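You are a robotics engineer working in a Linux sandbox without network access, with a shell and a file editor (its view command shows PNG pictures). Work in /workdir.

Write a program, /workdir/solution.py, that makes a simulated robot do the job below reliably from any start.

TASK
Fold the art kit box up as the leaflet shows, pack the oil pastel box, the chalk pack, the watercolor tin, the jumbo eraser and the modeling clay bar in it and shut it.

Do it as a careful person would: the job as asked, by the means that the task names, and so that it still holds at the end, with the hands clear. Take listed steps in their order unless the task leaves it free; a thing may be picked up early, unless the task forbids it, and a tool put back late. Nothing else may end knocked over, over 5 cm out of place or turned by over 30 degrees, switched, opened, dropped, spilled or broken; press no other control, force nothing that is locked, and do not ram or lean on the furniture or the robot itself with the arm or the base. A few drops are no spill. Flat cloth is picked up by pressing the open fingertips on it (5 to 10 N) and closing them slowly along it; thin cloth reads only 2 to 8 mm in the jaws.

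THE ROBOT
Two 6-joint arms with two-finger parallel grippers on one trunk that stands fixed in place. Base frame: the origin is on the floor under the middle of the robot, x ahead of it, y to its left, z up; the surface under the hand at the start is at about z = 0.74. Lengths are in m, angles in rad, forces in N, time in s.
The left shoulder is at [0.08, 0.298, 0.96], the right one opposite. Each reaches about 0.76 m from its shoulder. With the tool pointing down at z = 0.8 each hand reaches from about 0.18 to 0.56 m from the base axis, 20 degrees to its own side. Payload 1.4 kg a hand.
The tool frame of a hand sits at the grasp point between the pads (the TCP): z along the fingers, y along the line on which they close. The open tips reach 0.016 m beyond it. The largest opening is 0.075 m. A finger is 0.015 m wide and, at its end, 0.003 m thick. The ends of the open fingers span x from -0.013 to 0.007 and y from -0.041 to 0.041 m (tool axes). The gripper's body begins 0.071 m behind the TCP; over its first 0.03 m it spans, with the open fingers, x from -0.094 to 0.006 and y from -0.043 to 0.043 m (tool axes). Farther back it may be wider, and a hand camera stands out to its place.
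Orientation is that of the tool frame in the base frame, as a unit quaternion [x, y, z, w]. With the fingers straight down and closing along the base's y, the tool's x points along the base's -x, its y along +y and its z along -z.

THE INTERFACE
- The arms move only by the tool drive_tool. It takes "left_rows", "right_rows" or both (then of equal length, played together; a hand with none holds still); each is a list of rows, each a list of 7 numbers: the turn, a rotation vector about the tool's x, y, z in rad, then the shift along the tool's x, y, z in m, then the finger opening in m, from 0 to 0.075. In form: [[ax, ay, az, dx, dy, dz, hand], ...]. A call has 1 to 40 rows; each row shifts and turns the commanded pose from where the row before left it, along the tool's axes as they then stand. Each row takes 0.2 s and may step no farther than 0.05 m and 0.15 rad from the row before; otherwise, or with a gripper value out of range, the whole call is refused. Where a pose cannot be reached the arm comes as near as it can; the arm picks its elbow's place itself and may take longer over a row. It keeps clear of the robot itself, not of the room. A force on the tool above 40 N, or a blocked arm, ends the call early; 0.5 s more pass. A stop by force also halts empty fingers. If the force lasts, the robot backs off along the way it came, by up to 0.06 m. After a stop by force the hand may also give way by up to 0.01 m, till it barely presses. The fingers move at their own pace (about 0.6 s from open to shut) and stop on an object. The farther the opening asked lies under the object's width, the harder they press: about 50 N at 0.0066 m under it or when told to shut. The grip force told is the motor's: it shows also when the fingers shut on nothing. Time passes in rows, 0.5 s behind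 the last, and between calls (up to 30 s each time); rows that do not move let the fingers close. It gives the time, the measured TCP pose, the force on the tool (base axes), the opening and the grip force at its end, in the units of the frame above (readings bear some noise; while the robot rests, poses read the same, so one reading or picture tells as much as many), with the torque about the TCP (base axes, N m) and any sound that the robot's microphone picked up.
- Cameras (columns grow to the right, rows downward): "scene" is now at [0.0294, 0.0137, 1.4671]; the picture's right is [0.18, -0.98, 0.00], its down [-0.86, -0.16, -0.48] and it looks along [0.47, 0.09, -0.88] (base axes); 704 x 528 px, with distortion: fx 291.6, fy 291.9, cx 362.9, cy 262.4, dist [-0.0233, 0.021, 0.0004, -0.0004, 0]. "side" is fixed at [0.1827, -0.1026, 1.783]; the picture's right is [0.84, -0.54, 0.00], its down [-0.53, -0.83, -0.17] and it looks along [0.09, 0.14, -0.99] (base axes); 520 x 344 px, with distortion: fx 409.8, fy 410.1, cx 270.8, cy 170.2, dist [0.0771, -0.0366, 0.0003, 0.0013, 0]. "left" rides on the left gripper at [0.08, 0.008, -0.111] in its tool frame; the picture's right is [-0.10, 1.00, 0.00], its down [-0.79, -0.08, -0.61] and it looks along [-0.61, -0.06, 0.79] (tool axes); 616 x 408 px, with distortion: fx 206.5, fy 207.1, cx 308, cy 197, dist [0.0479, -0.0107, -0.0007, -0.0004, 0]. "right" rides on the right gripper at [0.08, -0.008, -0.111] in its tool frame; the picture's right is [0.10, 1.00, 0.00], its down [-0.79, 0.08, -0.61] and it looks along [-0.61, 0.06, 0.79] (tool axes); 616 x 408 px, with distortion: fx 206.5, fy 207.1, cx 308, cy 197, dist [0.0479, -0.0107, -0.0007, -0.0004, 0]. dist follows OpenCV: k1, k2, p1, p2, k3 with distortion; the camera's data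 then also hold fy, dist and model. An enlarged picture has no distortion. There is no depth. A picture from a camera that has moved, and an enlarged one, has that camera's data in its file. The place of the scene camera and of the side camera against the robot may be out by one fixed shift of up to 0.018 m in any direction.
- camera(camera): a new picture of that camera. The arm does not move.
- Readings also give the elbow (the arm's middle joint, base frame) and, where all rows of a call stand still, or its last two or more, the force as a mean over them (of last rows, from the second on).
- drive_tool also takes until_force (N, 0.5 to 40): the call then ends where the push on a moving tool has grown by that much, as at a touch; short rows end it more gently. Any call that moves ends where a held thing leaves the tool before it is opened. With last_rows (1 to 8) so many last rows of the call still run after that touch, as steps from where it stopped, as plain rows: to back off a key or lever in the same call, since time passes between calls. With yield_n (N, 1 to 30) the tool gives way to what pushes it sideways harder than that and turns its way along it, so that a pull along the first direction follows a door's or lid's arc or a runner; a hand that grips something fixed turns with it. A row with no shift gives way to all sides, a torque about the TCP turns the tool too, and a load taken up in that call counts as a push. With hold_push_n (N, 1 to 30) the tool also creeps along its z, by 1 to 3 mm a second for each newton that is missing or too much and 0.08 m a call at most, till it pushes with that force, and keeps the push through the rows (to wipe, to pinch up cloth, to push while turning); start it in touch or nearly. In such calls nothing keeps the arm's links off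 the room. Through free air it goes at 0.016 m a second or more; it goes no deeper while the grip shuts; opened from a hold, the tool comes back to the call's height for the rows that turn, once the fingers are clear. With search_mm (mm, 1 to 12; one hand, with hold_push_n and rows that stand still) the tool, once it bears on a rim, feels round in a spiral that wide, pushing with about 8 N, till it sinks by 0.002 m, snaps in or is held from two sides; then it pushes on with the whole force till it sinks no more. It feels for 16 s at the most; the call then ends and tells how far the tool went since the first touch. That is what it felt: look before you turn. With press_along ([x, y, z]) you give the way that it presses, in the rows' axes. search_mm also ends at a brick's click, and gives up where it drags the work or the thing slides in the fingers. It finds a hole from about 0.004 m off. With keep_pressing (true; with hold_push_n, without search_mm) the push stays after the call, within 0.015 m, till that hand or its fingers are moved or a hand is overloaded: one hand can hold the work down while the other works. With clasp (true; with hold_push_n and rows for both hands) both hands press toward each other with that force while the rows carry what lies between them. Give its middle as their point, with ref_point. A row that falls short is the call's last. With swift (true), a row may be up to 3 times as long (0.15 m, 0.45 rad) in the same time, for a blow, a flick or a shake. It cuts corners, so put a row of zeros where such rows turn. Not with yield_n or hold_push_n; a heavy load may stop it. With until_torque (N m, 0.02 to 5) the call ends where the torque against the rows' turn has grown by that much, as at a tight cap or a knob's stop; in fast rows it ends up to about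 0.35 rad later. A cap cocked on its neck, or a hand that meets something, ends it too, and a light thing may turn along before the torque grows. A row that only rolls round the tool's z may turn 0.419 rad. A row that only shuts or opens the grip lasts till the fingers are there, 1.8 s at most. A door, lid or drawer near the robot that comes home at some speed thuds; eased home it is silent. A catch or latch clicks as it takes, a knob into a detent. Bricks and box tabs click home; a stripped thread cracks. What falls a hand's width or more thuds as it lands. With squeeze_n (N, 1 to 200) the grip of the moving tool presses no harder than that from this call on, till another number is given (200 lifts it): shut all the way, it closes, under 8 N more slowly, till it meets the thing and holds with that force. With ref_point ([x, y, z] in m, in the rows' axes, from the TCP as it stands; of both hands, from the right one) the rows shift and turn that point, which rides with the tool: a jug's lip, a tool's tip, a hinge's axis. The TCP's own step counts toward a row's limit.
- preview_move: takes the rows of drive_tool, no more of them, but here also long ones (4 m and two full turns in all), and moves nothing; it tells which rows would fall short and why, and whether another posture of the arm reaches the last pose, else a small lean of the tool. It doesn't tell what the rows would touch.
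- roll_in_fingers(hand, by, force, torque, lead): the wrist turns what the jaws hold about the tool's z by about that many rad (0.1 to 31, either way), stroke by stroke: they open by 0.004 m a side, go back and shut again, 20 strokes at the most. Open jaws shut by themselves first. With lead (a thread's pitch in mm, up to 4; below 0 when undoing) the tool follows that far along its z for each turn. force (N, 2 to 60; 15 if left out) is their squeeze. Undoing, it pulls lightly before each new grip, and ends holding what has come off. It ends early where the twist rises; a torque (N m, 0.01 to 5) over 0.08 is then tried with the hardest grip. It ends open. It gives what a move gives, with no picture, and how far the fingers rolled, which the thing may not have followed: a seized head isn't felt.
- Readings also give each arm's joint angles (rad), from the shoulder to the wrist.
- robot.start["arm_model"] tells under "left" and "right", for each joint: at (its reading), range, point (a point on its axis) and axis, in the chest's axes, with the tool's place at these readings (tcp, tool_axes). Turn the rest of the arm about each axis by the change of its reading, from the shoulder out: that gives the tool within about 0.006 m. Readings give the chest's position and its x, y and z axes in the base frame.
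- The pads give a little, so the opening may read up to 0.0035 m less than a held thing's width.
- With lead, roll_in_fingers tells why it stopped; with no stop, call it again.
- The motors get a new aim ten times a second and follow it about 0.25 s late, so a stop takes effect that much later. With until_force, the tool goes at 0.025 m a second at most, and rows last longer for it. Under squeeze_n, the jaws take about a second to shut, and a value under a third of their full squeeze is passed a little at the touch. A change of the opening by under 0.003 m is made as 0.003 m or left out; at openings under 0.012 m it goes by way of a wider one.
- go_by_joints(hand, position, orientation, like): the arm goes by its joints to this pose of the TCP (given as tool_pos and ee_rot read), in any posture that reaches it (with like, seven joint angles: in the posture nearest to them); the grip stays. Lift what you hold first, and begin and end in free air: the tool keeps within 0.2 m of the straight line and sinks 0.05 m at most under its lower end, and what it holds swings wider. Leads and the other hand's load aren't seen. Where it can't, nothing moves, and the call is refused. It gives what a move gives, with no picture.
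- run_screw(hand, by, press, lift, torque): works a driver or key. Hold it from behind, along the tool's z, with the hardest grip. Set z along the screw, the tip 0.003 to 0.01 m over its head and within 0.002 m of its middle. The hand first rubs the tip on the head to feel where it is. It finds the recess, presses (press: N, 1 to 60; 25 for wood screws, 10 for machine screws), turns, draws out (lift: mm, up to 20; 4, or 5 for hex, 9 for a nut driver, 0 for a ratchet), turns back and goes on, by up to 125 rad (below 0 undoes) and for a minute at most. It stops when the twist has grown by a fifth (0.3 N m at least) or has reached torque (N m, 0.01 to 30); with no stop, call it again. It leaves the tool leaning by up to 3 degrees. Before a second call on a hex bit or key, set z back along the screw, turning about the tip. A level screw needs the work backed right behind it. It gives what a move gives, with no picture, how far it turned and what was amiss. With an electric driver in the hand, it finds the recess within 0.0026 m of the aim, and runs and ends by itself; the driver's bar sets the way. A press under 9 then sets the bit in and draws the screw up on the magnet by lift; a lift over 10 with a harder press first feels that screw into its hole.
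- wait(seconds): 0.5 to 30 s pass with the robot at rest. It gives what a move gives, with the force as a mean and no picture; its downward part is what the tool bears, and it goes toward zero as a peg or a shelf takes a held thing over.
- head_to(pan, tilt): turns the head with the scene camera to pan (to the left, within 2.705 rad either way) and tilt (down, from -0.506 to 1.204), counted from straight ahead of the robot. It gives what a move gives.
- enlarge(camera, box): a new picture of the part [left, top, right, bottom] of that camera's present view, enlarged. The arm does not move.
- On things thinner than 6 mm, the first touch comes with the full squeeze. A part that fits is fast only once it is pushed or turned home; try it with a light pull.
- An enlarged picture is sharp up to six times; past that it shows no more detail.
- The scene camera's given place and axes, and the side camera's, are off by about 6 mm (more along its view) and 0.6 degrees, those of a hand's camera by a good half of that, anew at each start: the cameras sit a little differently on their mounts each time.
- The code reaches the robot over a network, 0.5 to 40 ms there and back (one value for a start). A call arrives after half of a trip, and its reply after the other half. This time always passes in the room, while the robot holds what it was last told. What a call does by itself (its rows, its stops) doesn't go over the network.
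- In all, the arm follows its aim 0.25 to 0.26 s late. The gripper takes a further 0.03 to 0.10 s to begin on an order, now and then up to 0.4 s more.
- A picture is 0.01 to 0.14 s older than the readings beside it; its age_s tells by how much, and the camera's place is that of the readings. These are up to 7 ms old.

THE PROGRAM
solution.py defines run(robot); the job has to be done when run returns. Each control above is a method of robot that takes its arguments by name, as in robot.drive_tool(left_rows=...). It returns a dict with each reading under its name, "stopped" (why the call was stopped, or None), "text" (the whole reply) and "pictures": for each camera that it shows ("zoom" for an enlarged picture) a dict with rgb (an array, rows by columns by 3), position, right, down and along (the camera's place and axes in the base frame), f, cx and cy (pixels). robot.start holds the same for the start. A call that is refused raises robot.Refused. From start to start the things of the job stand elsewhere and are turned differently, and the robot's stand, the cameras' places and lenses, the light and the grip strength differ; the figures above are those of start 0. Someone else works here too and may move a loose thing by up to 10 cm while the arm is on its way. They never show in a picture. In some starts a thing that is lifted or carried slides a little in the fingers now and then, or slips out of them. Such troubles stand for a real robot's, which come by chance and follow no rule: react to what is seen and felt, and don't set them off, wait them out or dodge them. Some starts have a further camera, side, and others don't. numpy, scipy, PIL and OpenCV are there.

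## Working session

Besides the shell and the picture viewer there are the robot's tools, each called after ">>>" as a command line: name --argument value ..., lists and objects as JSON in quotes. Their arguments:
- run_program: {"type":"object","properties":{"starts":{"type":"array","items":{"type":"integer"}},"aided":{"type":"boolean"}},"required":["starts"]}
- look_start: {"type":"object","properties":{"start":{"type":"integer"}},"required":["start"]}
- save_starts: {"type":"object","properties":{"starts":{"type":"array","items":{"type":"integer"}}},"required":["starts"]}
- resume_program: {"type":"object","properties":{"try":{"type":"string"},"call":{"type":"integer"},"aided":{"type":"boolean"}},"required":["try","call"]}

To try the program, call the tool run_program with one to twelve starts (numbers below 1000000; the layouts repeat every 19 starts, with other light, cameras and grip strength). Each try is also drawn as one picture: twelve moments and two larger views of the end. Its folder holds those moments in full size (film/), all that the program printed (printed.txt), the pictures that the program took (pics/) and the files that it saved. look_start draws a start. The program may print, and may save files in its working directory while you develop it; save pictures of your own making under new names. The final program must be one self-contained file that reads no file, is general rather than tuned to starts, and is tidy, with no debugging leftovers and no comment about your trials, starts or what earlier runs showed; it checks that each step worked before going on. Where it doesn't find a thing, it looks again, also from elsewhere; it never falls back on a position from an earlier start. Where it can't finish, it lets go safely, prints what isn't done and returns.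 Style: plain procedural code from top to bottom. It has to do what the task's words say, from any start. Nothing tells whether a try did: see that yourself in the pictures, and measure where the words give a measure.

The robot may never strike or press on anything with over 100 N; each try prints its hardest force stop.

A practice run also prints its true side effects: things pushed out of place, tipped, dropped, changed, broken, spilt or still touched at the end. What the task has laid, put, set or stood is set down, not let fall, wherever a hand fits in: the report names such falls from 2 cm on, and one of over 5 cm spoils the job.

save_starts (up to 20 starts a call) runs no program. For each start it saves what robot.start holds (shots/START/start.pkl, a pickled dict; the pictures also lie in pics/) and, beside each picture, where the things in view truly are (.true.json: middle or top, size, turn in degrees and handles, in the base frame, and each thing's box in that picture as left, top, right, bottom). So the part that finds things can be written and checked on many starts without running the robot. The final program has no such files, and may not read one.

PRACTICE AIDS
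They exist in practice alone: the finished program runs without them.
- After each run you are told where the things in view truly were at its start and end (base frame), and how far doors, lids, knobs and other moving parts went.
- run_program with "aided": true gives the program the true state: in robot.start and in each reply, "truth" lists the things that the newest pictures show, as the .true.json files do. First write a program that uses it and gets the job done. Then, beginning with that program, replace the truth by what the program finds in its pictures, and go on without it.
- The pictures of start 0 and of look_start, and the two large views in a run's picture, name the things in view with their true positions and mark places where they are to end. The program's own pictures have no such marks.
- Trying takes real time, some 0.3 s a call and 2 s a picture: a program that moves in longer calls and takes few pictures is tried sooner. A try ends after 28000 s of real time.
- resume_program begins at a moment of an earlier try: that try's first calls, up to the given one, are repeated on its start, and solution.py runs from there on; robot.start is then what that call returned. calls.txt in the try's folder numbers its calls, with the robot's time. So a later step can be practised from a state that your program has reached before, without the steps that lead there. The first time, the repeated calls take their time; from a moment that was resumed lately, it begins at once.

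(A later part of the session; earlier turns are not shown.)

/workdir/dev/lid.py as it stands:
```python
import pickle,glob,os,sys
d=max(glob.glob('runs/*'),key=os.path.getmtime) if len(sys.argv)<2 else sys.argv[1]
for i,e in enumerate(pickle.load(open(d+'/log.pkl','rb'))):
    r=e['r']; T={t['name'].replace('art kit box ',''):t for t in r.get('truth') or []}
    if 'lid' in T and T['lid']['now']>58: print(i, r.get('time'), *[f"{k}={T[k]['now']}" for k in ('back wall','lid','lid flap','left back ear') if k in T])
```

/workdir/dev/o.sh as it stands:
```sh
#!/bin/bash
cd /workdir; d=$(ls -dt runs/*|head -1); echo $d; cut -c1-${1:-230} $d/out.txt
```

```bash
cd /workdir; dev/o.sh 200 | cut -c1-260; python3 dev/lid.py
```

```text
runs/100_start9
== 851.8 {'back': 88, 'lid': 94, 'flap': 86}
plan [17 -331 40] [[-0.98, -0.0, 0.21], [-0.16, 0.62, -0.77]]
plan [0 115 37] [[-0.98, -0.0, -0.21], [0.19, -0.37, -0.91]]
2 push |l [-2 92 31] e[-2 -6 -6] F[-0 1 1] w0 |r [18 -297 66] e[-2 2 1] F[0 -1 1] w52 |box [3 -3 2] -32 0 lid=22
3 lid |l [-2 92 32] e[-2 -6 -5] F[-0 1 1] w0 |r [21 -62 78] e[1 1 -2] F[0 3 -4] w52 |box [5 -2 1] -30 0 far_back=90 near_back=90 back=90 lid=51
4 dip |l [-0 133 88] e[-0 -2 -5] F[-0 0 0] w68 |r [23 -53 74] e[3 0 -1] F[-0 2 -4] w64 |box [7 2 1] -29 0 lid=61
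5 sweep |l [-1 77 80] e[-1 2 -12] F[-1 -2 3] w68 |r [23 -51 74] e[3 2 -1] F[-0 3 -7] w64 |box [6 4 1] -29 0 lid=60 flap=107
6 down |l [-1 75 77] e[-1 1 -12] F[-1 -2 3] w68 |r [23 -50 74] e[3 2 2] F[-0 4 -8] w64 |box [6 4 1] -29 0 flap=110
7 down |l [-1 74 67] e[-1 0 -6] F[-1 -2 2] w68 |r [23 -49 73] e[3 1 4] F[-1 4 -10] w64 |box [6 4 1] -29 0 lid=64 flap=113
8 down |l [-2 75 62] e[-2 -0 -10] F[-1 -2 3] w68 |r [23 -48 72] e[3 1 8] F[-1 4 -13] w65 |box [6 4 1] -29 0 lid=65 flap=114
9 down |l [-2 79 57] e[-2 2 -15] F[-1 -2 3] w68 |r [23 -47 71] e[3 1 11] F[-1 5 -18] w65 |box [6 4 1] -28 0 lid=67 flap=110
10 stay |l [-0 62 111] e[-0 -2 -8] F[-0 1 1] w0 |r [23 -46 61] e[3 3 1] F[-0 1 -9] w65 |box [5 5 1] -28 0 back=90 lid=84 flap=56
11 press |l [-1 62 59] e[-1 -2 -0] F[0 0 -6] w0 |r [23 -46 58] e[3 3 -2] F[0 -0 -8] w65 |box [6 4 1] -28 0 lid=89 flap=16
12 leave |l [-2 62 117] e[-2 -2 -7] F[-1 1 4] w0 |r [21 -49 110] e[1 1 0] F[0 0 0] w67 |box [5 7 1] -29 0 back=85 lid=72 flap=38
look 0 @16 m0.91 0.425 -0.068 -28 back=49(85) lid=51(51) flap=53(41) | err [1 -0] -0.4
== 892.3 {'back': 12, 'lid': 28}
plan 3.61 right [20 -37 210] [[-0.98, -0.0, -0.21], [0.21, -0.09, -0.97]] [ 0. 20.  3.] [[0.2, 0.83, -0.52], [-0.0, -0.53, -0.85]]
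trouble no way for the arms: right hand would fall short: row 25 (row 25: the arm would meet the other arm; short by 0.019 m and 0.035 rad; another posture of the arm reaches the last pose)
look 1 @22 m0.91 0.424 -0.068 -28 back=50(49) lid=49(51) flap=52(41) | err [1 -0] -0.4
end t 910.4
box 0.425 -0.072 -29 far=89 near=89 far_front=90 near_front=90 far_back=86 near_back=87 front=90 top=81 inner=98 back=49 lid=51 far_wing=97 near_wing=98 flap=41 {'kit': '[425 -72]', 'pastel': '[494 24
4 867.4 back wall=90.5 lid=60.8 lid flap=57.6 left back ear=90.0
5 870.5 back wall=90.5 lid=59.6 lid flap=106.8 left back ear=90.0
6 871.8 back wall=90.5 lid=60.4 lid flap=109.7 left back ear=90.0
7 874.0 back wall=90.5 lid=63.5 lid flap=112.6 left back ear=90.0
8 875.1 back wall=90.5 lid=65.4 lid flap=113.8 left back ear=90.1
9 876.2 back wall=90.5 lid=67.3 lid flap=110.2 left back ear=90.0
10 880.6 back wall=89.6 lid=84.3 lid flap=56.5 left back ear=89.9
11 884.7 back wall=89.2 lid=88.9 lid flap=16.4 left back ear=89.6
12 887.1 back wall=85.4 lid=72.2 lid flap=38.3 left back ear=89.3
```

View /workdir/runs/100_start9/film.png

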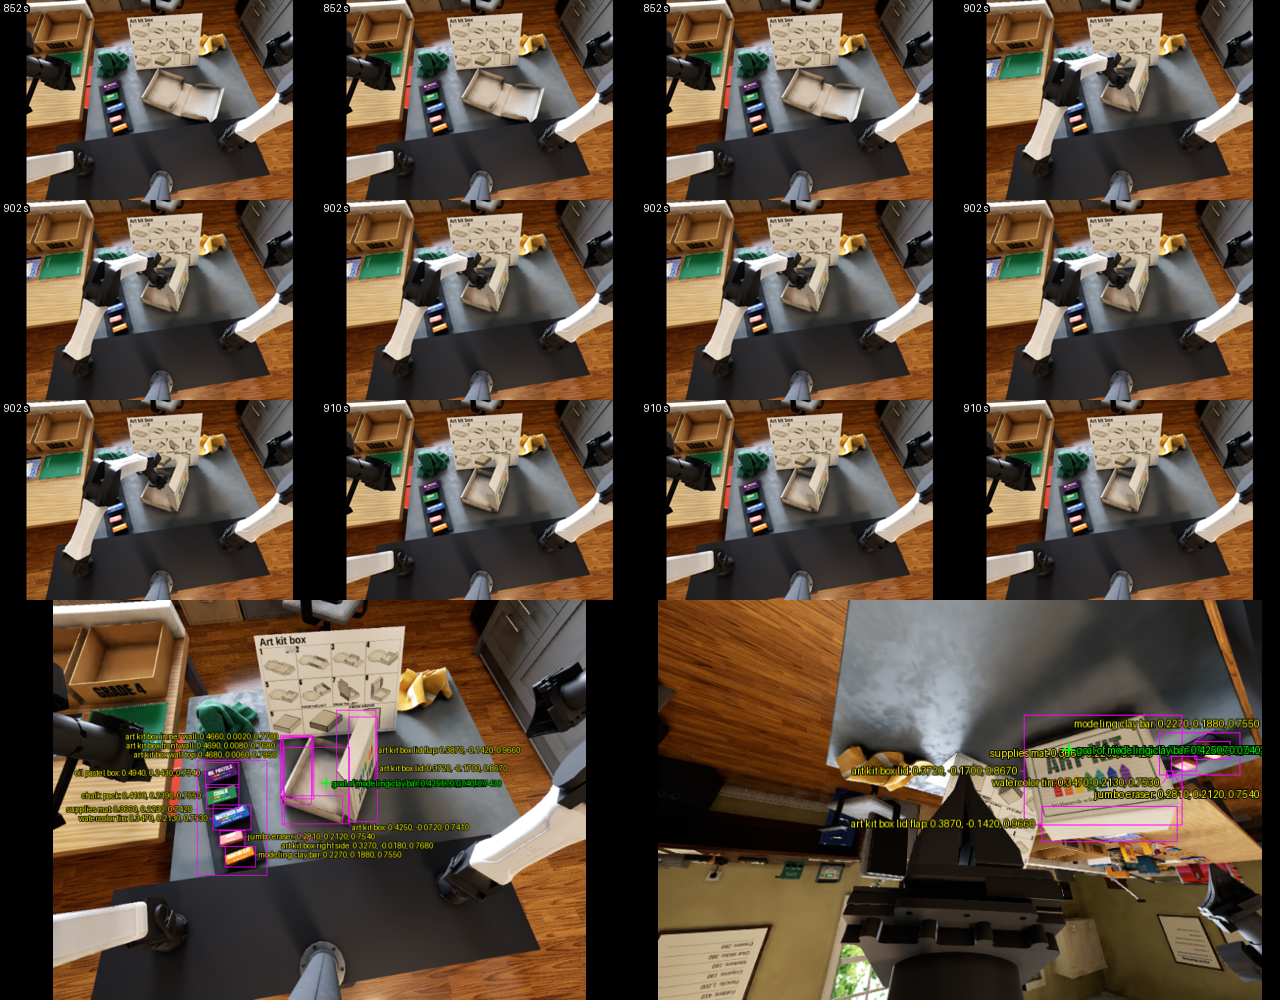

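```bash
cd /workdir; cat src/a_arm.py src/b_box.py src/c_move.py
```

```text
import re
from contextlib import suppress

import cv2
import numpy as np
from scipy.ndimage import gaussian_filter, label, map_coordinates, maximum_filter, median_filter
from scipy.spatial import cKDTree
from scipy.spatial.distance import cdist
from scipy.spatial.transform import Rotation

# ---------------------------------------------------------------- the arms

HANDS = ('left', 'right')
OTHER = {'left': 'right', 'right': 'left'}
SIGN = {'left': np.array([-1, 1, 1, 1, -1, -1.]), 'right': np.ones(6)}
ROOT = {'left': np.array([0.06, 0.3, 0.96]), 'right': np.array([0.06, -0.3, 0.96])}
LOW = np.array([-2.583, -1.536, 0.035, -1.536, 0.035, -2.059])
HIGH = np.array([3.019, 2.059, 3.054, 1.536, 3.107, 2.059])
WRIST_TO_TCP = np.array([0.044, 0, 0.1663])
STIFFNESS = np.array([80, 80, 80, 10, 10.5, 10])            # of the joints' drives, N m / rad
FLEX = np.radians([0.05, 0.05, 0.06, 0.4, 0.4, 0.4])        # give beyond the encoders, rad / N m
SAG = np.radians([0, 0.1, 0.1, 0.5, 0, 0])                  # the same under the arm's own weight
LAG = np.radians([0.32, 0.8, 0.55, 0.45, 0.45, 0.42])       # by which friction holds a joint back
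TIP = np.array([0.001, 0, 0.016])                           # end of the shut fingers, tool axes
TABLE = 0.74
U, V, Z = np.eye(3)

# Balls that fill an arm: link (0 tool, 1 wrist, 2 forearm, 3 upper arm), middle and radius in mm, and
# 1 if there is a mirrored twin, 2 if both ride on the fingers.
BALLS = np.array([
    (0, 4, 4, 14, 5, 2), (0, 3, 2, -15, 6, 2), (0, 6, 6, -35, 9, 2), (0, -33, -1, -32, 11, 2),
    (0, -55, 1, -43, 10, 2), (0, -77, 4, -54, 8, 2), (0, -68, 47, -70, 8, 1), (0, -22, 48, -69, 7, 1),
    (0, -99, 7, -65, 6, 2), (0, 8, 19, -59, 5, 2), (0, -91, 44, -70, 7, 1), (0, -45, 51, -70, 10, 1),
    (0, 0, 46, -67, 5, 1), (0, -44, 0, -100, 26, 0), (0, -46, 0, -159, 36, 0), (0, 92, 0, -122, 17, 0),
    (0, 52, 0, -113, 15, 0), (1, -2, 0, 14, 53, 0), (1, 14, 0, 68, 29, 0), (1, -74, 0, 85, 30, 0),
    (1, -68, 0, 53, 36, 0), (1, -84, 19, 79, 18, 1), (1, -40, 17, 99, 18, 1), (1, -39, 14, 23, 22, 1),
    (2, -68, 18, 228, 35, 1), (2, -58, 0, 180, 40, 0), (2, -60, 0, 120, 37, 0), (2, -58, 0, 60, 40, 0),
    (2, -40, 0, 5, 48, 0), (2, -2, 0, 6, 70, 0), (3, 0, 0, 170, 62, 0), (3, 0, 0, 110, 58, 0),
    (3, 0, 0, 55, 55, 0), (3, 0, 0, 0, 55, 0)], float)
MIRROR = np.r_[np.ones(len(BALLS)), -np.ones((BALLS[:, 5] > 0).sum())]
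BALLS = np.r_[BALLS, BALLS[BALLS[:, 5] > 0]]
RADII = BALLS[:, 4] / 1000


def turn(axis, angle):
    """Rotation matrices about a coordinate axis (0, 1 or 2)."""
    c, s = np.cos(angle), np.sin(angle)
    i, j = (axis + 1) % 3, (axis + 2) % 3
    R = np.zeros(np.shape(angle) + (3, 3))
    R[..., axis, axis] = 1
    R[..., i, i] = R[..., j, j] = c
    R[..., i, j], R[..., j, i] = -s, s
    return R


def pose(R, p):
    T = np.zeros(np.broadcast_shapes(np.shape(R)[:-2], np.shape(p)[:-1]) + (4, 4))
    T[..., :3, :3], T[..., :3, 3], T[..., 3, 3] = R, p, 1
    return T


def carry(T, p):
    """Points p, given in the frame T, in the frame that T is given in."""
    return (T[..., :3, :3] @ np.asarray(p, float)[..., None])[..., 0] + T[..., :3, 3]


def unit(v):
    return np.asarray(v, float) / np.linalg.norm(v, axis=-1, keepdims=True)


def swing(degrees, start, toward=Z):
    """The direction `start`, turned by so many degrees toward another, square to it."""
    a = np.radians(degrees)
    return np.cos(a) * np.asarray(start, float) + np.sin(a) * np.asarray(toward, float)


def heading(degrees):
    return swing(degrees, U, V)


def axes(z, x):
    """Tool axes with the fingers along z and x as near to the given one as can be."""
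    z = unit(z)
    y = unit(np.cross(z, x))
    return np.stack([np.cross(y, z), y, np.broadcast_to(z, y.shape)], -1)


def chain(hand, q):
    """For joint angles q: a point on each joint's axis, the axes, and the tool's pose."""
    a = q * SIGN[hand]
    R1 = turn(2, a[..., 0])
    R2 = R1 @ turn(1, a[..., 1])
    R3 = R2 @ turn(1, a[..., 2])
    R4 = R3 @ turn(1, a[..., 3])
    R5 = R4 @ turn(0, SIGN[hand][4] * (q[..., 4] - np.pi / 2))
    R6 = R5 @ turn(2, a[..., 5])
    shoulder = ROOT[hand] + R1 @ [0.02, 0, 0]
    elbow = shoulder + R2 @ [0, 0, 0.264]
    bend = elbow + R3 @ [-0.06, 0, 0.245]
    wrist = bend + R4 @ [0, 0, 0.074]
    points = np.stack([ROOT[hand] + 0 * wrist, shoulder, elbow, bend, wrist, wrist], -2)
    lines = np.stack([R1[..., 2], R1[..., 1], R1[..., 1], R1[..., 1], R4[..., 0], R5[..., 2]], -2)
    return points, lines * SIGN[hand][:, None], pose(R6, wrist + R6 @ WRIST_TO_TCP)


def tool_at(hand, q):
    return chain(hand, q)[2]


def joints_for(hand, T):
    """Joint angles, elbow up, for tool poses T; the arm is straight where it cannot reach."""
    R = T[..., :3, :3]
    w = T[..., :3, 3] - R @ WRIST_TO_TCP - ROOT[hand]
    yaw = np.arctan2(w[..., 1], w[..., 0])
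    M = turn(2, -yaw) @ R
    pitch = np.arctan2(M[..., 0, 2], M[..., 2, 2]) % (2 * np.pi)
    r = np.hypot(w[..., 0], w[..., 1]) - 0.02 - 0.074 * np.sin(pitch)
    z = w[..., 2] - 0.074 * np.cos(pitch)
    upper, fore = 0.264, np.hypot(0.245, 0.06)
    b = np.arccos(np.clip((r * r + z * z - upper ** 2 - fore ** 2) / (2 * upper * fore), -1, 1))
    q2 = np.arctan2(r, z) - np.arctan2(fore * np.sin(b), upper + fore * np.cos(b))
    q3 = b + np.arctan2(0.06, 0.245)
    q = np.stack([yaw, q2, q3, pitch - q2 - q3, -np.arcsin(np.clip(M[..., 1, 2], -1, 1)),
                  np.arctan2(M[..., 1, 0], M[..., 1, 1])], -1)
    return q * SIGN[hand] + [0, 0, 0, 0, np.pi / 2, 0]


def margin(q):
    """How far (rad) the joints are from their limits and from a straight arm."""
    return np.minimum(np.minimum(q - LOW, HIGH - q).min(-1), (q[..., 2] - 0.39) / 2)


def weight_torques(hand, q):
    points, lines, T = chain(hand, q)
    middles = np.stack([(points[..., k, :] + points[..., k + 1, :]) / 2 for k in (1, 2, 3, 4)]
                       + [carry(T, [-0.044, 0, -0.09])], -2)
    masses = np.array([1.24, 0.85, 0.46, 0.35, 0.65]) * (np.arange(6)[:, None] <= np.arange(1, 6))
    moments = np.cross(middles[..., None, :, :] - points[..., None, :], -9.81 * Z)
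    return np.einsum('jk,...jki,...ji->...j', masses, moments, lines)


def push_torques(hand, q, at, load):
    """Joint torques for a force at the tool point `at` and a moment (six numbers)."""
    points, lines, T = chain(hand, q)
    arms = np.cross(lines, carry(T, at)[..., None, :] - points)
    return (np.concatenate([arms, lines], -1) * load[..., None, :]).sum(-1)


def balls(hand, q, opening):
    """Middles of the balls that fill the arm."""
    points, _, T = chain(hand, q)
    R1, pitch = turn(2, SIGN[hand][0] * q[..., 0]), np.cumsum(q[..., 1:4], -1)
    links = np.stack([T] + [pose(R1 @ turn(1, pitch[..., k - 1]), points[..., k, :]) for k in (3, 2, 1)], -3)
    c = np.broadcast_to(BALLS[:, 1:4] / 1000, q.shape[:-1] + (len(BALLS), 3)).copy()
    c[..., 1] = (c[..., 1] + (BALLS[:, 5] == 2) * np.asarray(opening)[..., None] / 2) * MIRROR
    return carry(links[..., BALLS[:, 0].astype(int), :, :], c)


def trunk_gap(c):
    """Room between an arm's balls and the robot's own stand, and between its hand and its upper arm."""
    dx, dz = c[..., 0] - 0.172, c[..., 2] - 0.872
    stand = np.where((dx > 0) & (dz > 0), np.hypot(dx, dz), np.maximum(dx, dz))
    hand, upper = BALLS[:, 0] < 2, BALLS[:, 0] == 3
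    folded = np.linalg.norm(c[..., hand, None, :] - c[..., None, upper, :], axis=-1).min(-1) - 0.04
    return np.minimum((stand - RADII)[..., ~upper].min(-1), (folded - RADII[hand]).min(-1))


def arm_gap(a, b):
    """Room between each arm posture in a and all of the other arm's postures in b."""
    d = cdist(a.reshape(-1, 3), b.reshape(-1, 3)) - np.tile(RADII, len(b))
    return (d.min(1).reshape(len(a), -1) - RADII).min(1) + 0.008


# ---------------------------------------------------------------- the box
# Box frame: origin under the middle of the floor, u along the front wall and away from the robot,
# v toward the front wall, z up. Lengths in this frame are in mm.

CARD = 3.0
SIDE_U, FRONT_V, EAR_V, WALL = 111.2, 91.6, 88.2, 53.1


def mirrored(half):
    return half + [(-u, v) for u, v in half[::-1]]


def blank():
    """Panels of the flat blank: name -> (parent, point on the crease, way out from it, outline)."""
    panels = {
        'floor': (None, (0, 0), U, mirrored([(111.2, -91.6), (111.2, 91.6)])),
        'front': ('floor', (0, 91.6), V, mirrored([(112, 91.6), (112, 144.7)])),
        'top': ('front', (0, 144.7), V, mirrored([(108.5, 144.7), (108.5, 151.1)])),
        'inner': ('top', (0, 151.1), V, mirrored([(108.3, 151.1), (105.5, 201.3), (78, 201.3), (76.5, 204.3),
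                                                  (45.5, 204.3), (44, 201.3)])),
        'back': ('floor', (0, -91.6), -V, mirrored([(111, -144.8), (111, -91.6)])),
        'lid': ('back', (0, -144.8), -V, mirrored([(107, -317.5), (107, -144.8)])),
        'flap': ('lid', (0, -317.5), -V, mirrored([(90.3, -361.7), (102, -317.5)]))}
    for side, s in (('far', 1), ('near', -1)):
        wall = [(111.2, -88.2), (163.8, -88.2), (163.8, 88.2), (111.2, 88.2)]
        wing = [(107, -310), (151.5, -293), (151.5, -200), (139, -177), (127, -161), (117, -154), (107, -151)]
        ear = [(114.5, 88.2), (162.3, 88.2), (162.3, 127), (152, 147.5), (114.5, 147.5)]
        panels[side] = ('floor', (s * 111.2, 0), s * U, [(s * u, v) for u, v in wall])
        panels[side + ' wing'] = ('lid', (s * 107, 0), s * U, [(s * u, v) for u, v in wing])
        for end, e in (('front', 1), ('back', -1)):
            panels[f'{side} {end}'] = (side, (0, e * 88.2), e * V, [(s * u, e * v) for u, v in ear])
    return panels


PANELS = blank()


def panel_frames(angles):
    """For crease angles in degrees: where each panel has gone from the flat blank, in the box frame."""
    frames = {}
    for name, (parent, point, out, _) in PANELS.items():
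        R = turn(int(out[0] != 0), np.radians(angles.get(name, 0)) * (out[1] - out[0]))
        hinge = np.array([*point, CARD / 2])
        frames[name] = frames[parent] @ pose(R, hinge - R @ hinge) if parent else np.eye(4)
    return frames


def inside(outline, points):
    a = np.array(outline, float)
    b = np.roll(a, -1, 0)
    u, v = points[..., :1], points[..., 1:2]
    spans = (a[:, 1] > v) != (b[:, 1] > v)
    cut = a[:, 0] + (v - a[:, 1]) * (b[:, 0] - a[:, 0]) / (b[:, 1] - a[:, 1] + 1e-9)
    return (spans & (u < cut)).sum(-1) % 2 == 1


def panel_points(name, step=8):
    a = np.array(PANELS[name][3], float)
    grid = np.mgrid[a[:, 0].min() + 1:a[:, 0].max():step, a[:, 1].min() + 1:a[:, 1].max():step].reshape(2, -1).T
    rim = [np.linspace(p, q, int(np.linalg.norm(q - p) / step) + 2) for p, q in zip(a, np.roll(a, -1, 0))]
    flat = np.concatenate([grid[inside(a, grid)], *rim])
    return np.c_[flat, np.full(len(flat), CARD / 2)]


PANEL_POINTS = {name: panel_points(name) for name in PANELS}



def blank_map():
    """Which panel covers each square millimetre of the flat blank, or -1."""
    grid = np.mgrid[-400:400, -400:400].transpose(1, 2, 0) + 0.5
    return np.max([np.where(inside(panel[3], grid), k, -1) for k, panel in enumerate(PANELS.values())], 0)


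BLANK_MAP = blank_map()


def panel_at(points):
    cell = np.clip(points[..., :2] + 400, 0, 799).astype(int)
    return BLANK_MAP[cell[..., 0], cell[..., 1]]


def rim_points(step=5):
    """Points on the panels' outlines: place, outward direction, panel, and the panel beyond (-1 at a cut edge)."""
    rows = []
    for k, (_, _, _, outline) in enumerate(PANELS.values()):
        a = np.array(outline, float)
        for p, q in zip(a, np.roll(a, -1, 0)):
            count, out = int(np.linalg.norm(q - p) / step), unit([q[1] - p[1], p[0] - q[0]])
            out = -out if inside(a, (p + q) / 2 + out) else out
            rows += [(*(p + (i + 0.5) / count * (q - p)), CARD / 2, *out, 0, k) for i in range(count)]
    rows = np.array(rows)
    return rows[:, :3], rows[:, 3:6], rows[:, 6].astype(int), panel_at(rows[:, :3] + 1.2 * rows[:, 3:6])


RIM, RIM_OUT, RIM_PANEL, RIM_BEYOND = rim_points()

# ---------------------------------------------------------------- moving
# A stop on a hand's way is a dict: the tool's true pose T, the opening w, and the force f that
# the tool point `at` is to exert there. The soft joints are told so much beyond it as that takes.

class Trouble(Exception):
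    """A step did not go as it should."""


class NoPosture(Trouble):
    """The arms cannot get there."""


S = {}      # what is known: the robot, its last readings and commands, the box, the calibration


def stop(point, R, w=0, force=(0, 0, 0), finger=0, other=(0, 0, 0)):
    """The fingertip at a point (box frame); finger: +1 or -1 for the pad of one finger, 0 for the middle.
    `other` is the force that the other finger exerts."""
    at = TIP + finger * w / 2000 * V
    T = pose(R, np.asarray(point, float) / 1000 - R @ at)
    load = np.array([np.add(force, other), np.cross(-finger * w / 1000 * R[:, 1], other)])
    return dict(T=S['box'] @ T, w=w / 1000, f=(load @ S['box'][:3, :3].T).ravel(), at=at)


def stacked(path):
    return {k: np.array([p[k] for p in path]) for k in ('T', 'w', 'f', 'at')}


def joint_error(hand, q):
    """By how much the joints truly stand beyond their readings."""
    return S['offset'][hand] + S['sag'][hand] * weight_torques(hand, q)


def joints_told(hand, p):
    q = joints_for(hand, p['T'])
    return q - joint_error(hand, q) + push_torques(hand, q, p['at'], p['f']) * (1 / STIFFNESS + FLEX)


def read_pose(hand):
    r = S['reading']
    return pose(Rotation.from_quat(r[hand + '_ee_rot']).as_matrix(), r[hand + '_tool_pos'])


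def joints_under_load(hand):
    """The joints' readings, less what they give under the push of the tool."""
    q = joints_for(hand, read_pose(hand))
    return q - FLEX * STIFFNESS * (joints_for(hand, S['told'][hand]) - q - LAG * S['slip'][hand])


def true_pose(hand):
    q = joints_under_load(hand)
    return tool_at(hand, q + joint_error(hand, q))


def in_box(points):
    return carry(np.linalg.inv(S['box']), points) * 1000


def in_room(points):
    return carry(S['box'], np.asarray(points, float) / 1000)


def fingertip(hand):
    return in_box(carry(true_pose(hand), S['aim'][hand]['at']))


def start_from_reading(hand):
    S['told'][hand] = read_pose(hand)
    S['slip'][hand] = np.zeros(6)
    w = S['aim'][hand]['w'] if hand in S['aim'] else min(S['reading'][hand + '_gripper_width'], 0.075)
    S['aim'][hand] = dict(T=true_pose(hand), w=w, f=np.zeros(6), at=TIP)


def call(name, **arguments):
    try:
        reply = getattr(S['robot'], name)(**arguments)
    except S['robot'].Refused as refusal:
        raise Trouble(f'{name} was refused: {refusal}')
    if 'left_tool_pos' in reply:
        S['reading'] = reply
    return reply


def distance(A, B):
    return np.linalg.norm(A[:3, 3] - B[:3, 3]), Rotation.from_matrix(A[:3, :3].T @ B[:3, :3]).magnitude()


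def between(A, B, t):
    spin = Rotation.from_matrix(A[:3, :3].T @ B[:3, :3]).as_rotvec()
    return pose(A[:3, :3] @ Rotation.from_rotvec(t * spin).as_matrix(), A[:3, 3] + t * (B[:3, 3] - A[:3, 3]))


def blend(a, b, t):
    p = {k: a[k] + (b[k] - a[k]) * t for k in ('w', 'f', 'at')}
    p['T'] = between(a['T'], b['T'], t)
    p['T'][:3, 3] += (1 - t) * carry(a['T'], a['at']) + t * carry(b['T'], b['at']) - carry(p['T'], p['at'])
    return p


def rows_for(poses, openings, start):
    steps = np.linalg.inv(np.array([start] + poses[:-1])) @ np.array(poses)
    spins = Rotation.from_matrix(steps[:, :3, :3]).as_rotvec()
    return np.c_[spins, steps[:, :3, 3], np.clip(openings, 0, 0.075)].tolist()


def play(states, holding, options):
    """Drive through these states (hand -> told pose, aim, friction) in rows of the allowed size."""
    rows, before = [], S['told']
    for state in states:
        splits = int(max(max(np.array(distance(before[h], state[h][0])) / [0.0495, 0.149]) for h in state)) + 1
        rows += [{h: (between(before[h], told, k / splits), aim, slip) for h, (told, aim, slip) in state.items()}
                 for k in range(1, splits + 1)]
        before = {h: state[h][0] for h in state}
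    for first in range(0, len(rows), 40):
        part = rows[first:first + 40]
        arguments = {h + '_rows': rows_for([row[h][0] for row in part], [row[h][1]['w'] for row in part],
                                           S['told'][h]) for h in part[0]}
        answer = S['robot'].preview_move(**arguments)['text']
        if 'fall short' in answer:
            raise Trouble('no way for the arms: ' + answer[:200])
        stopped = call('drive_tool', **arguments, **options)['stopped']
        done = re.search(r'row (\d+)', stopped or '')
        done = min(int(done[1]), len(part)) if done else len(part)
        for h in part[0]:
            S['told'][h], S['aim'][h], S['slip'][h] = part[done - 1][h]
        if stopped:
            idle = {h: (S['told'][h], S['aim'][h], S['slip'][h]) for h in HANDS}
            for h in HANDS:
                start_from_reading(h)
            if holding or 'left the tool' not in stopped:
                raise Trouble(stopped)
            return play([idle | row for row in rows[first + done:]] or [idle], holding, options)


def go(paths, step=30, rest=0, holding=False, **options):
    """Play the hands' paths (hand -> list of stops) together, so many mm a row at most."""
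    aim, slip = ({h: S[k][h] for h in paths} for k in ('aim', 'slip'))
    states = []
    for i in range(max(len(path) for path in paths.values())):
        begin, end = dict(aim), {h: path[min(i, len(path) - 1)] for h, path in paths.items()}
        parts = max(np.ceil(max(np.array([*distance(begin[h]['T'], end[h]['T']),
                                          np.linalg.norm(begin[h]['f'] - end[h]['f'])])
                                / [step / 1000, 0.125, 3])) for h in paths)
        for t in np.arange(1, max(parts, 1) + 1) / max(parts, 1):
            states.append({})
            for h in paths:
                p = blend(begin[h], end[h], t)
                moved = joints_for(h, p['T']) - joints_for(h, aim[h]['T'])
                aim[h], slip[h] = p, np.clip(slip[h] + moved / 0.002, -1, 1)
                q = joints_told(h, p) + LAG * slip[h]
                if min(margin(q), margin(joints_for(h, p['T']))) < 0.005:
                    raise Trouble(f'the {h} hand cannot reach')
                states[-1][h] = tool_at(h, q), p, slip[h]
    play(states + states[-1:] * rest, holding, options)


def move(hand, *path, **options):
    go({hand: path}, **options)


def raised(p, mm, w=None):
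    """The same stop, higher and with no push."""
    return dict(p, T=pose(np.eye(3), mm / 1000 * Z) @ p['T'], f=np.zeros(6), w=p['w'] if w is None else w / 1000)


def parked(hand):
    """Out of the scene camera's way, with the hand's camera on the box."""
    s = 1 if hand == 'left' else -1
    R = axes([0.3, -0.22 * s, -0.8], heading(180 - 30 * s))
    return dict(T=pose(R, [0.33, 0.4 * s - 0.1, TABLE + 0.28]), w=0, f=np.zeros(6), at=TIP)


def aloft(hand, p, height):
    """The stop raised to this height at least, as near to that as the joints allow."""
    p = raised(p, 1000 * max(height - carry(p['T'], TIP)[2], 0))
    q = np.clip(joints_for(hand, p['T']), LOW + [0.1, 0.1, 0.5, 0.1, 0.1, 0.05], HIGH - [0.1, 0.1, 0.1, 0.1, 0.1, 0.05])
    return dict(p, T=tool_at(hand, q))


def flight(hand, start, goal, height, count):
    """Up to a safe height, across by the joints, and down to the goal."""
    up, over = aloft(hand, start, height), aloft(hand, goal, height)
    q = np.linspace(joints_for(hand, up['T']), joints_for(hand, over['T']), count + 1)[1:]
    return [up] + [aloft(hand, dict(over, T=T), height) for T in tool_at(hand, q)] + [goal]


def least_gap(starts, paths):
    """Least room between the arms while they play these paths together."""
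    count, c = max(len(path) for path in paths.values()), {}
    for h in HANDS:
        path = [starts[h]] + paths.get(h, [])
        p = stacked(path + path[-1:] * (count + 1 - len(path)))
        q = joints_told(h, p)
        c[h] = balls(h, np.linspace(q[:-1], q[1:], 4)[1:], np.maximum(p['w'][:-1], p['w'][1:]))
    apart = np.linalg.norm(c['left'][..., None, :] - c['right'][..., None, :, :], axis=-1)
    return (apart - RADII - RADII[:, None]).min() + 0.008


def travel(goals):
    """Take hands (hand -> stop) through free air: together if there is room, else one after the other."""
    height = in_room([0, 0, max(120, 45 + max(carry(frame, PANEL_POINTS[name])[:, 2].max()
                                              for name, frame in panel_frames(S['angles']).items()))])[2]
    orders = [[goals]]
    for h in goals:
        mine, others = {h: goals[h]}, {k: goals[k] for k in goals if k != h}
        orders += [[mine, others], [{h: parked(h)}, others, mine]]
    rated = []
    for order in orders:
        now, legs, gap = dict(S['aim']), [], 1
        for leg in filter(None, order):
            turns = max(np.abs(joints_for(h, now[h]['T']) - joints_for(h, leg[h]['T'])).max() for h in leg)
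            legs.append({h: flight(h, now[h], leg[h], height, int(turns / 0.1) + 1) for h in leg})
            gap = min(gap, least_gap(now, legs[-1]))
            now.update(leg)
        rated.append((min(gap, 0.02) - 0.001 * len(legs), legs))
    for paths in max(rated, key=lambda way: way[0])[1]:
        go(paths, step=45)


def park():
    """Take both hands to their parking places; where the way is barred, straight up and then by the joints."""
    try:
        travel({h: parked(h) for h in HANDS})
    except Trouble:
        for hand in HANDS * 2:
            here, goal = read_pose(hand), parked(hand)['T']
            if distance(here, goal)[0] > 0.03:
                with suppress(Trouble):
                    lift = np.clip(TABLE + 0.2 - here[2, 3], 0, 0.15) * here[2, :3]
                    call('drive_tool', **{hand + '_rows': [[0, 0, 0, *lift / 6, S['aim'][hand]['w']]] * 6})
                    call('go_by_joints', hand=hand, position=goal[:3, 3].tolist(), like=np.insert(joints_for(hand, goal), 2, 0).tolist(),
                         orientation=Rotation.from_matrix(goal[:3, :3]).as_quat().tolist())
                start_from_reading(hand)
        travel({h: parked(h) for h in HANDS})


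def let_go():
    """Take the push off each hand that is down, open it a little and draw it back."""
    for hand in HANDS:
        loose = raised(S['aim'][hand], 0, max(1000 * S['aim'][hand]['w'], S['reading'][hand + '_gripper_width'] * 1000 + 8))
        loose['w'] = min(loose['w'], 0.075)
        if distance(loose['T'], parked(hand)['T'])[0] > 0.03:
            for away in (raised(dict(loose, T=loose['T'] @ pose(np.eye(3), -0.045 * Z)), 10), raised(loose, 30)):
                with suppress(Trouble):
                    move(hand, loose, loose, away, step=15, squeeze_n=200)
                    break


# ---------------------------------------------------------------- choosing postures

def whim(*shape):
    """Added to the costs of ways and places, so that after a failure another one is tried."""
    return S['failures'] * S['dice'].random(shape)


def leaflet_gap(points):
    """How far these points lie in front of the leaflet, which leans back from its foot, or beside it."""
    x, y, z = np.moveaxis(carry(np.linalg.inv(S['leaflet']), points), -1, 0)
    return np.maximum(0.4 * z - x, np.abs(y) - S['leaflet width'] / 2)


def room_around(c):
    """Room between an arm's balls and the stand or the leaflet."""
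    return np.minimum(trunk_gap(c), (leaflet_gap(c) - RADII).min(-1) + 0.01)


def box_cloud(*states, names=PANELS):
    """These panels where they stand off the table, in each set of crease angles, for distance queries."""
    points = [carry(frame, PANEL_POINTS[name]) for angles in states
              for name, frame in panel_frames(angles).items() if name in names]
    points = np.concatenate(points)
    return cKDTree(in_room(np.r_[points[points[:, 2] > 8], [[0, 0, 2000]]]))


def overreach(hand, q):
    """How far the tool is told to go (q[1:]) beyond where it is (q[0]); by too much, the arm counts as blocked."""
    places = tool_at(hand, q)[..., :3, 3]
    return np.linalg.norm(places[1:] - places[0], axis=-1).max(0)


def holds(hand, spots, force, cloud):
    """Ways to press the shut fingers on one of these spots (u, v, z, cost), the best first."""
    tilts = [-Z] + [swing(t, -Z, heading(a)) for t in (8, 16, 24, 32, 40) for a in range(0, 360, 30)]
    R = np.array([axes(z, heading(a)) for z in tilts for a in range(0, 360, 20)])
    R, spot = np.tile(R, (len(spots), 1, 1)), np.repeat(np.array(spots, float), len(R), 0)
    p = dict(T=S['box'] @ pose(R, spot[:, :3] / 1000 - R @ TIP), f=np.r_[S['box'][:3, :3] @ force, 0, 0, 0], at=TIP)
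    q = np.array([joints_for(hand, p['T']), joints_told(hand, p), joints_told(hand, dict(p, f=p['f'] * np.r_[Z, Z]))])
    room, beyond = margin(q).min(0), overreach(hand, q)
    cost = spot[:, 3] + 10 * beyond + 5 * np.maximum(0.25 - room, 0) + whim(len(room)) / 3
    good = np.flatnonzero((room > 0.1) & (beyond < 0.1))
    good = good[np.argsort(cost[good])]
    c = balls(hand, q[:2, good], 0)
    over_table = (c[0, :, :, 2] - RADII)[:, BALLS[:, 3] != 14].min(1) - S['box'][2, 3]
    off_box = (cloud.query(c[0], distance_upper_bound=0.1)[0] - RADII).min(1)
    free = (np.minimum(room_around(c[0]), trunk_gap(c[1])) > 0.02) & (over_table > 0.015) & (off_box > 0.012)
    return dict(R=R[good[free]], spot=spot[good[free], :3], cost=cost[good[free]], balls=c[:, free])


def reachable(ways):
    """Those of the ways (cost, hand, stops by stage) that the arm can go, the best first, with the arm's balls."""
    rated = []
    for cost, hand, stops in ways:
        p = stacked([p for stage in stops.values() for p in stage])
        q = np.array([joints_for(hand, p['T']), joints_told(hand, p)])
        room = margin(q).min()
        if room > 0.03:
            c = balls(hand, q, p['w'])
            gap = min(room_around(c[0]).min(), trunk_gap(c[1]).min())
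            cost += 10 * max(0.15 - room, 0) + 100 * max(0.015 - gap, 0) + 80 * max(overreach(hand, q).max() - 0.095, 0)
            rated += [(cost + whim(), hand, stops, c)] * int(gap > 0.005)
    if not rated:
        raise NoPosture('no posture found')
    return sorted(rated, key=lambda way: way[0])


def choose(ways, spots, force, cloud):
    """Of these ways the best one, with a hold of the other hand that keeps clear."""
    best, options = (np.inf,), {}
    for cost, hand, tag, c in reachable(ways)[:40]:
        if hand not in options:
            options[hand] = holds(OTHER[hand], spots, force, cloud)
        hold = options[hand]
        for first in range(0, min(len(hold['cost']), 3000), 300):
            part = slice(first, first + 300)
            if cost + hold['cost'][first] > best[0]:
                break
            gap = np.minimum(arm_gap(hold['balls'][0, part], c[0]), arm_gap(hold['balls'][1, part], c[1]))
            total = cost + hold['cost'][part] + 100 * np.maximum(0.022 - gap, 0) + 1e3 * (gap < 0.01)
            k = total.argmin()
            if total[k] < best[0]:
                best = (total[k], hand, tag, hold['spot'][first + k], hold['R'][first + k], gap[k])
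    if best[0] > 1e3:
        raise NoPosture('no posture found')
    return best
```

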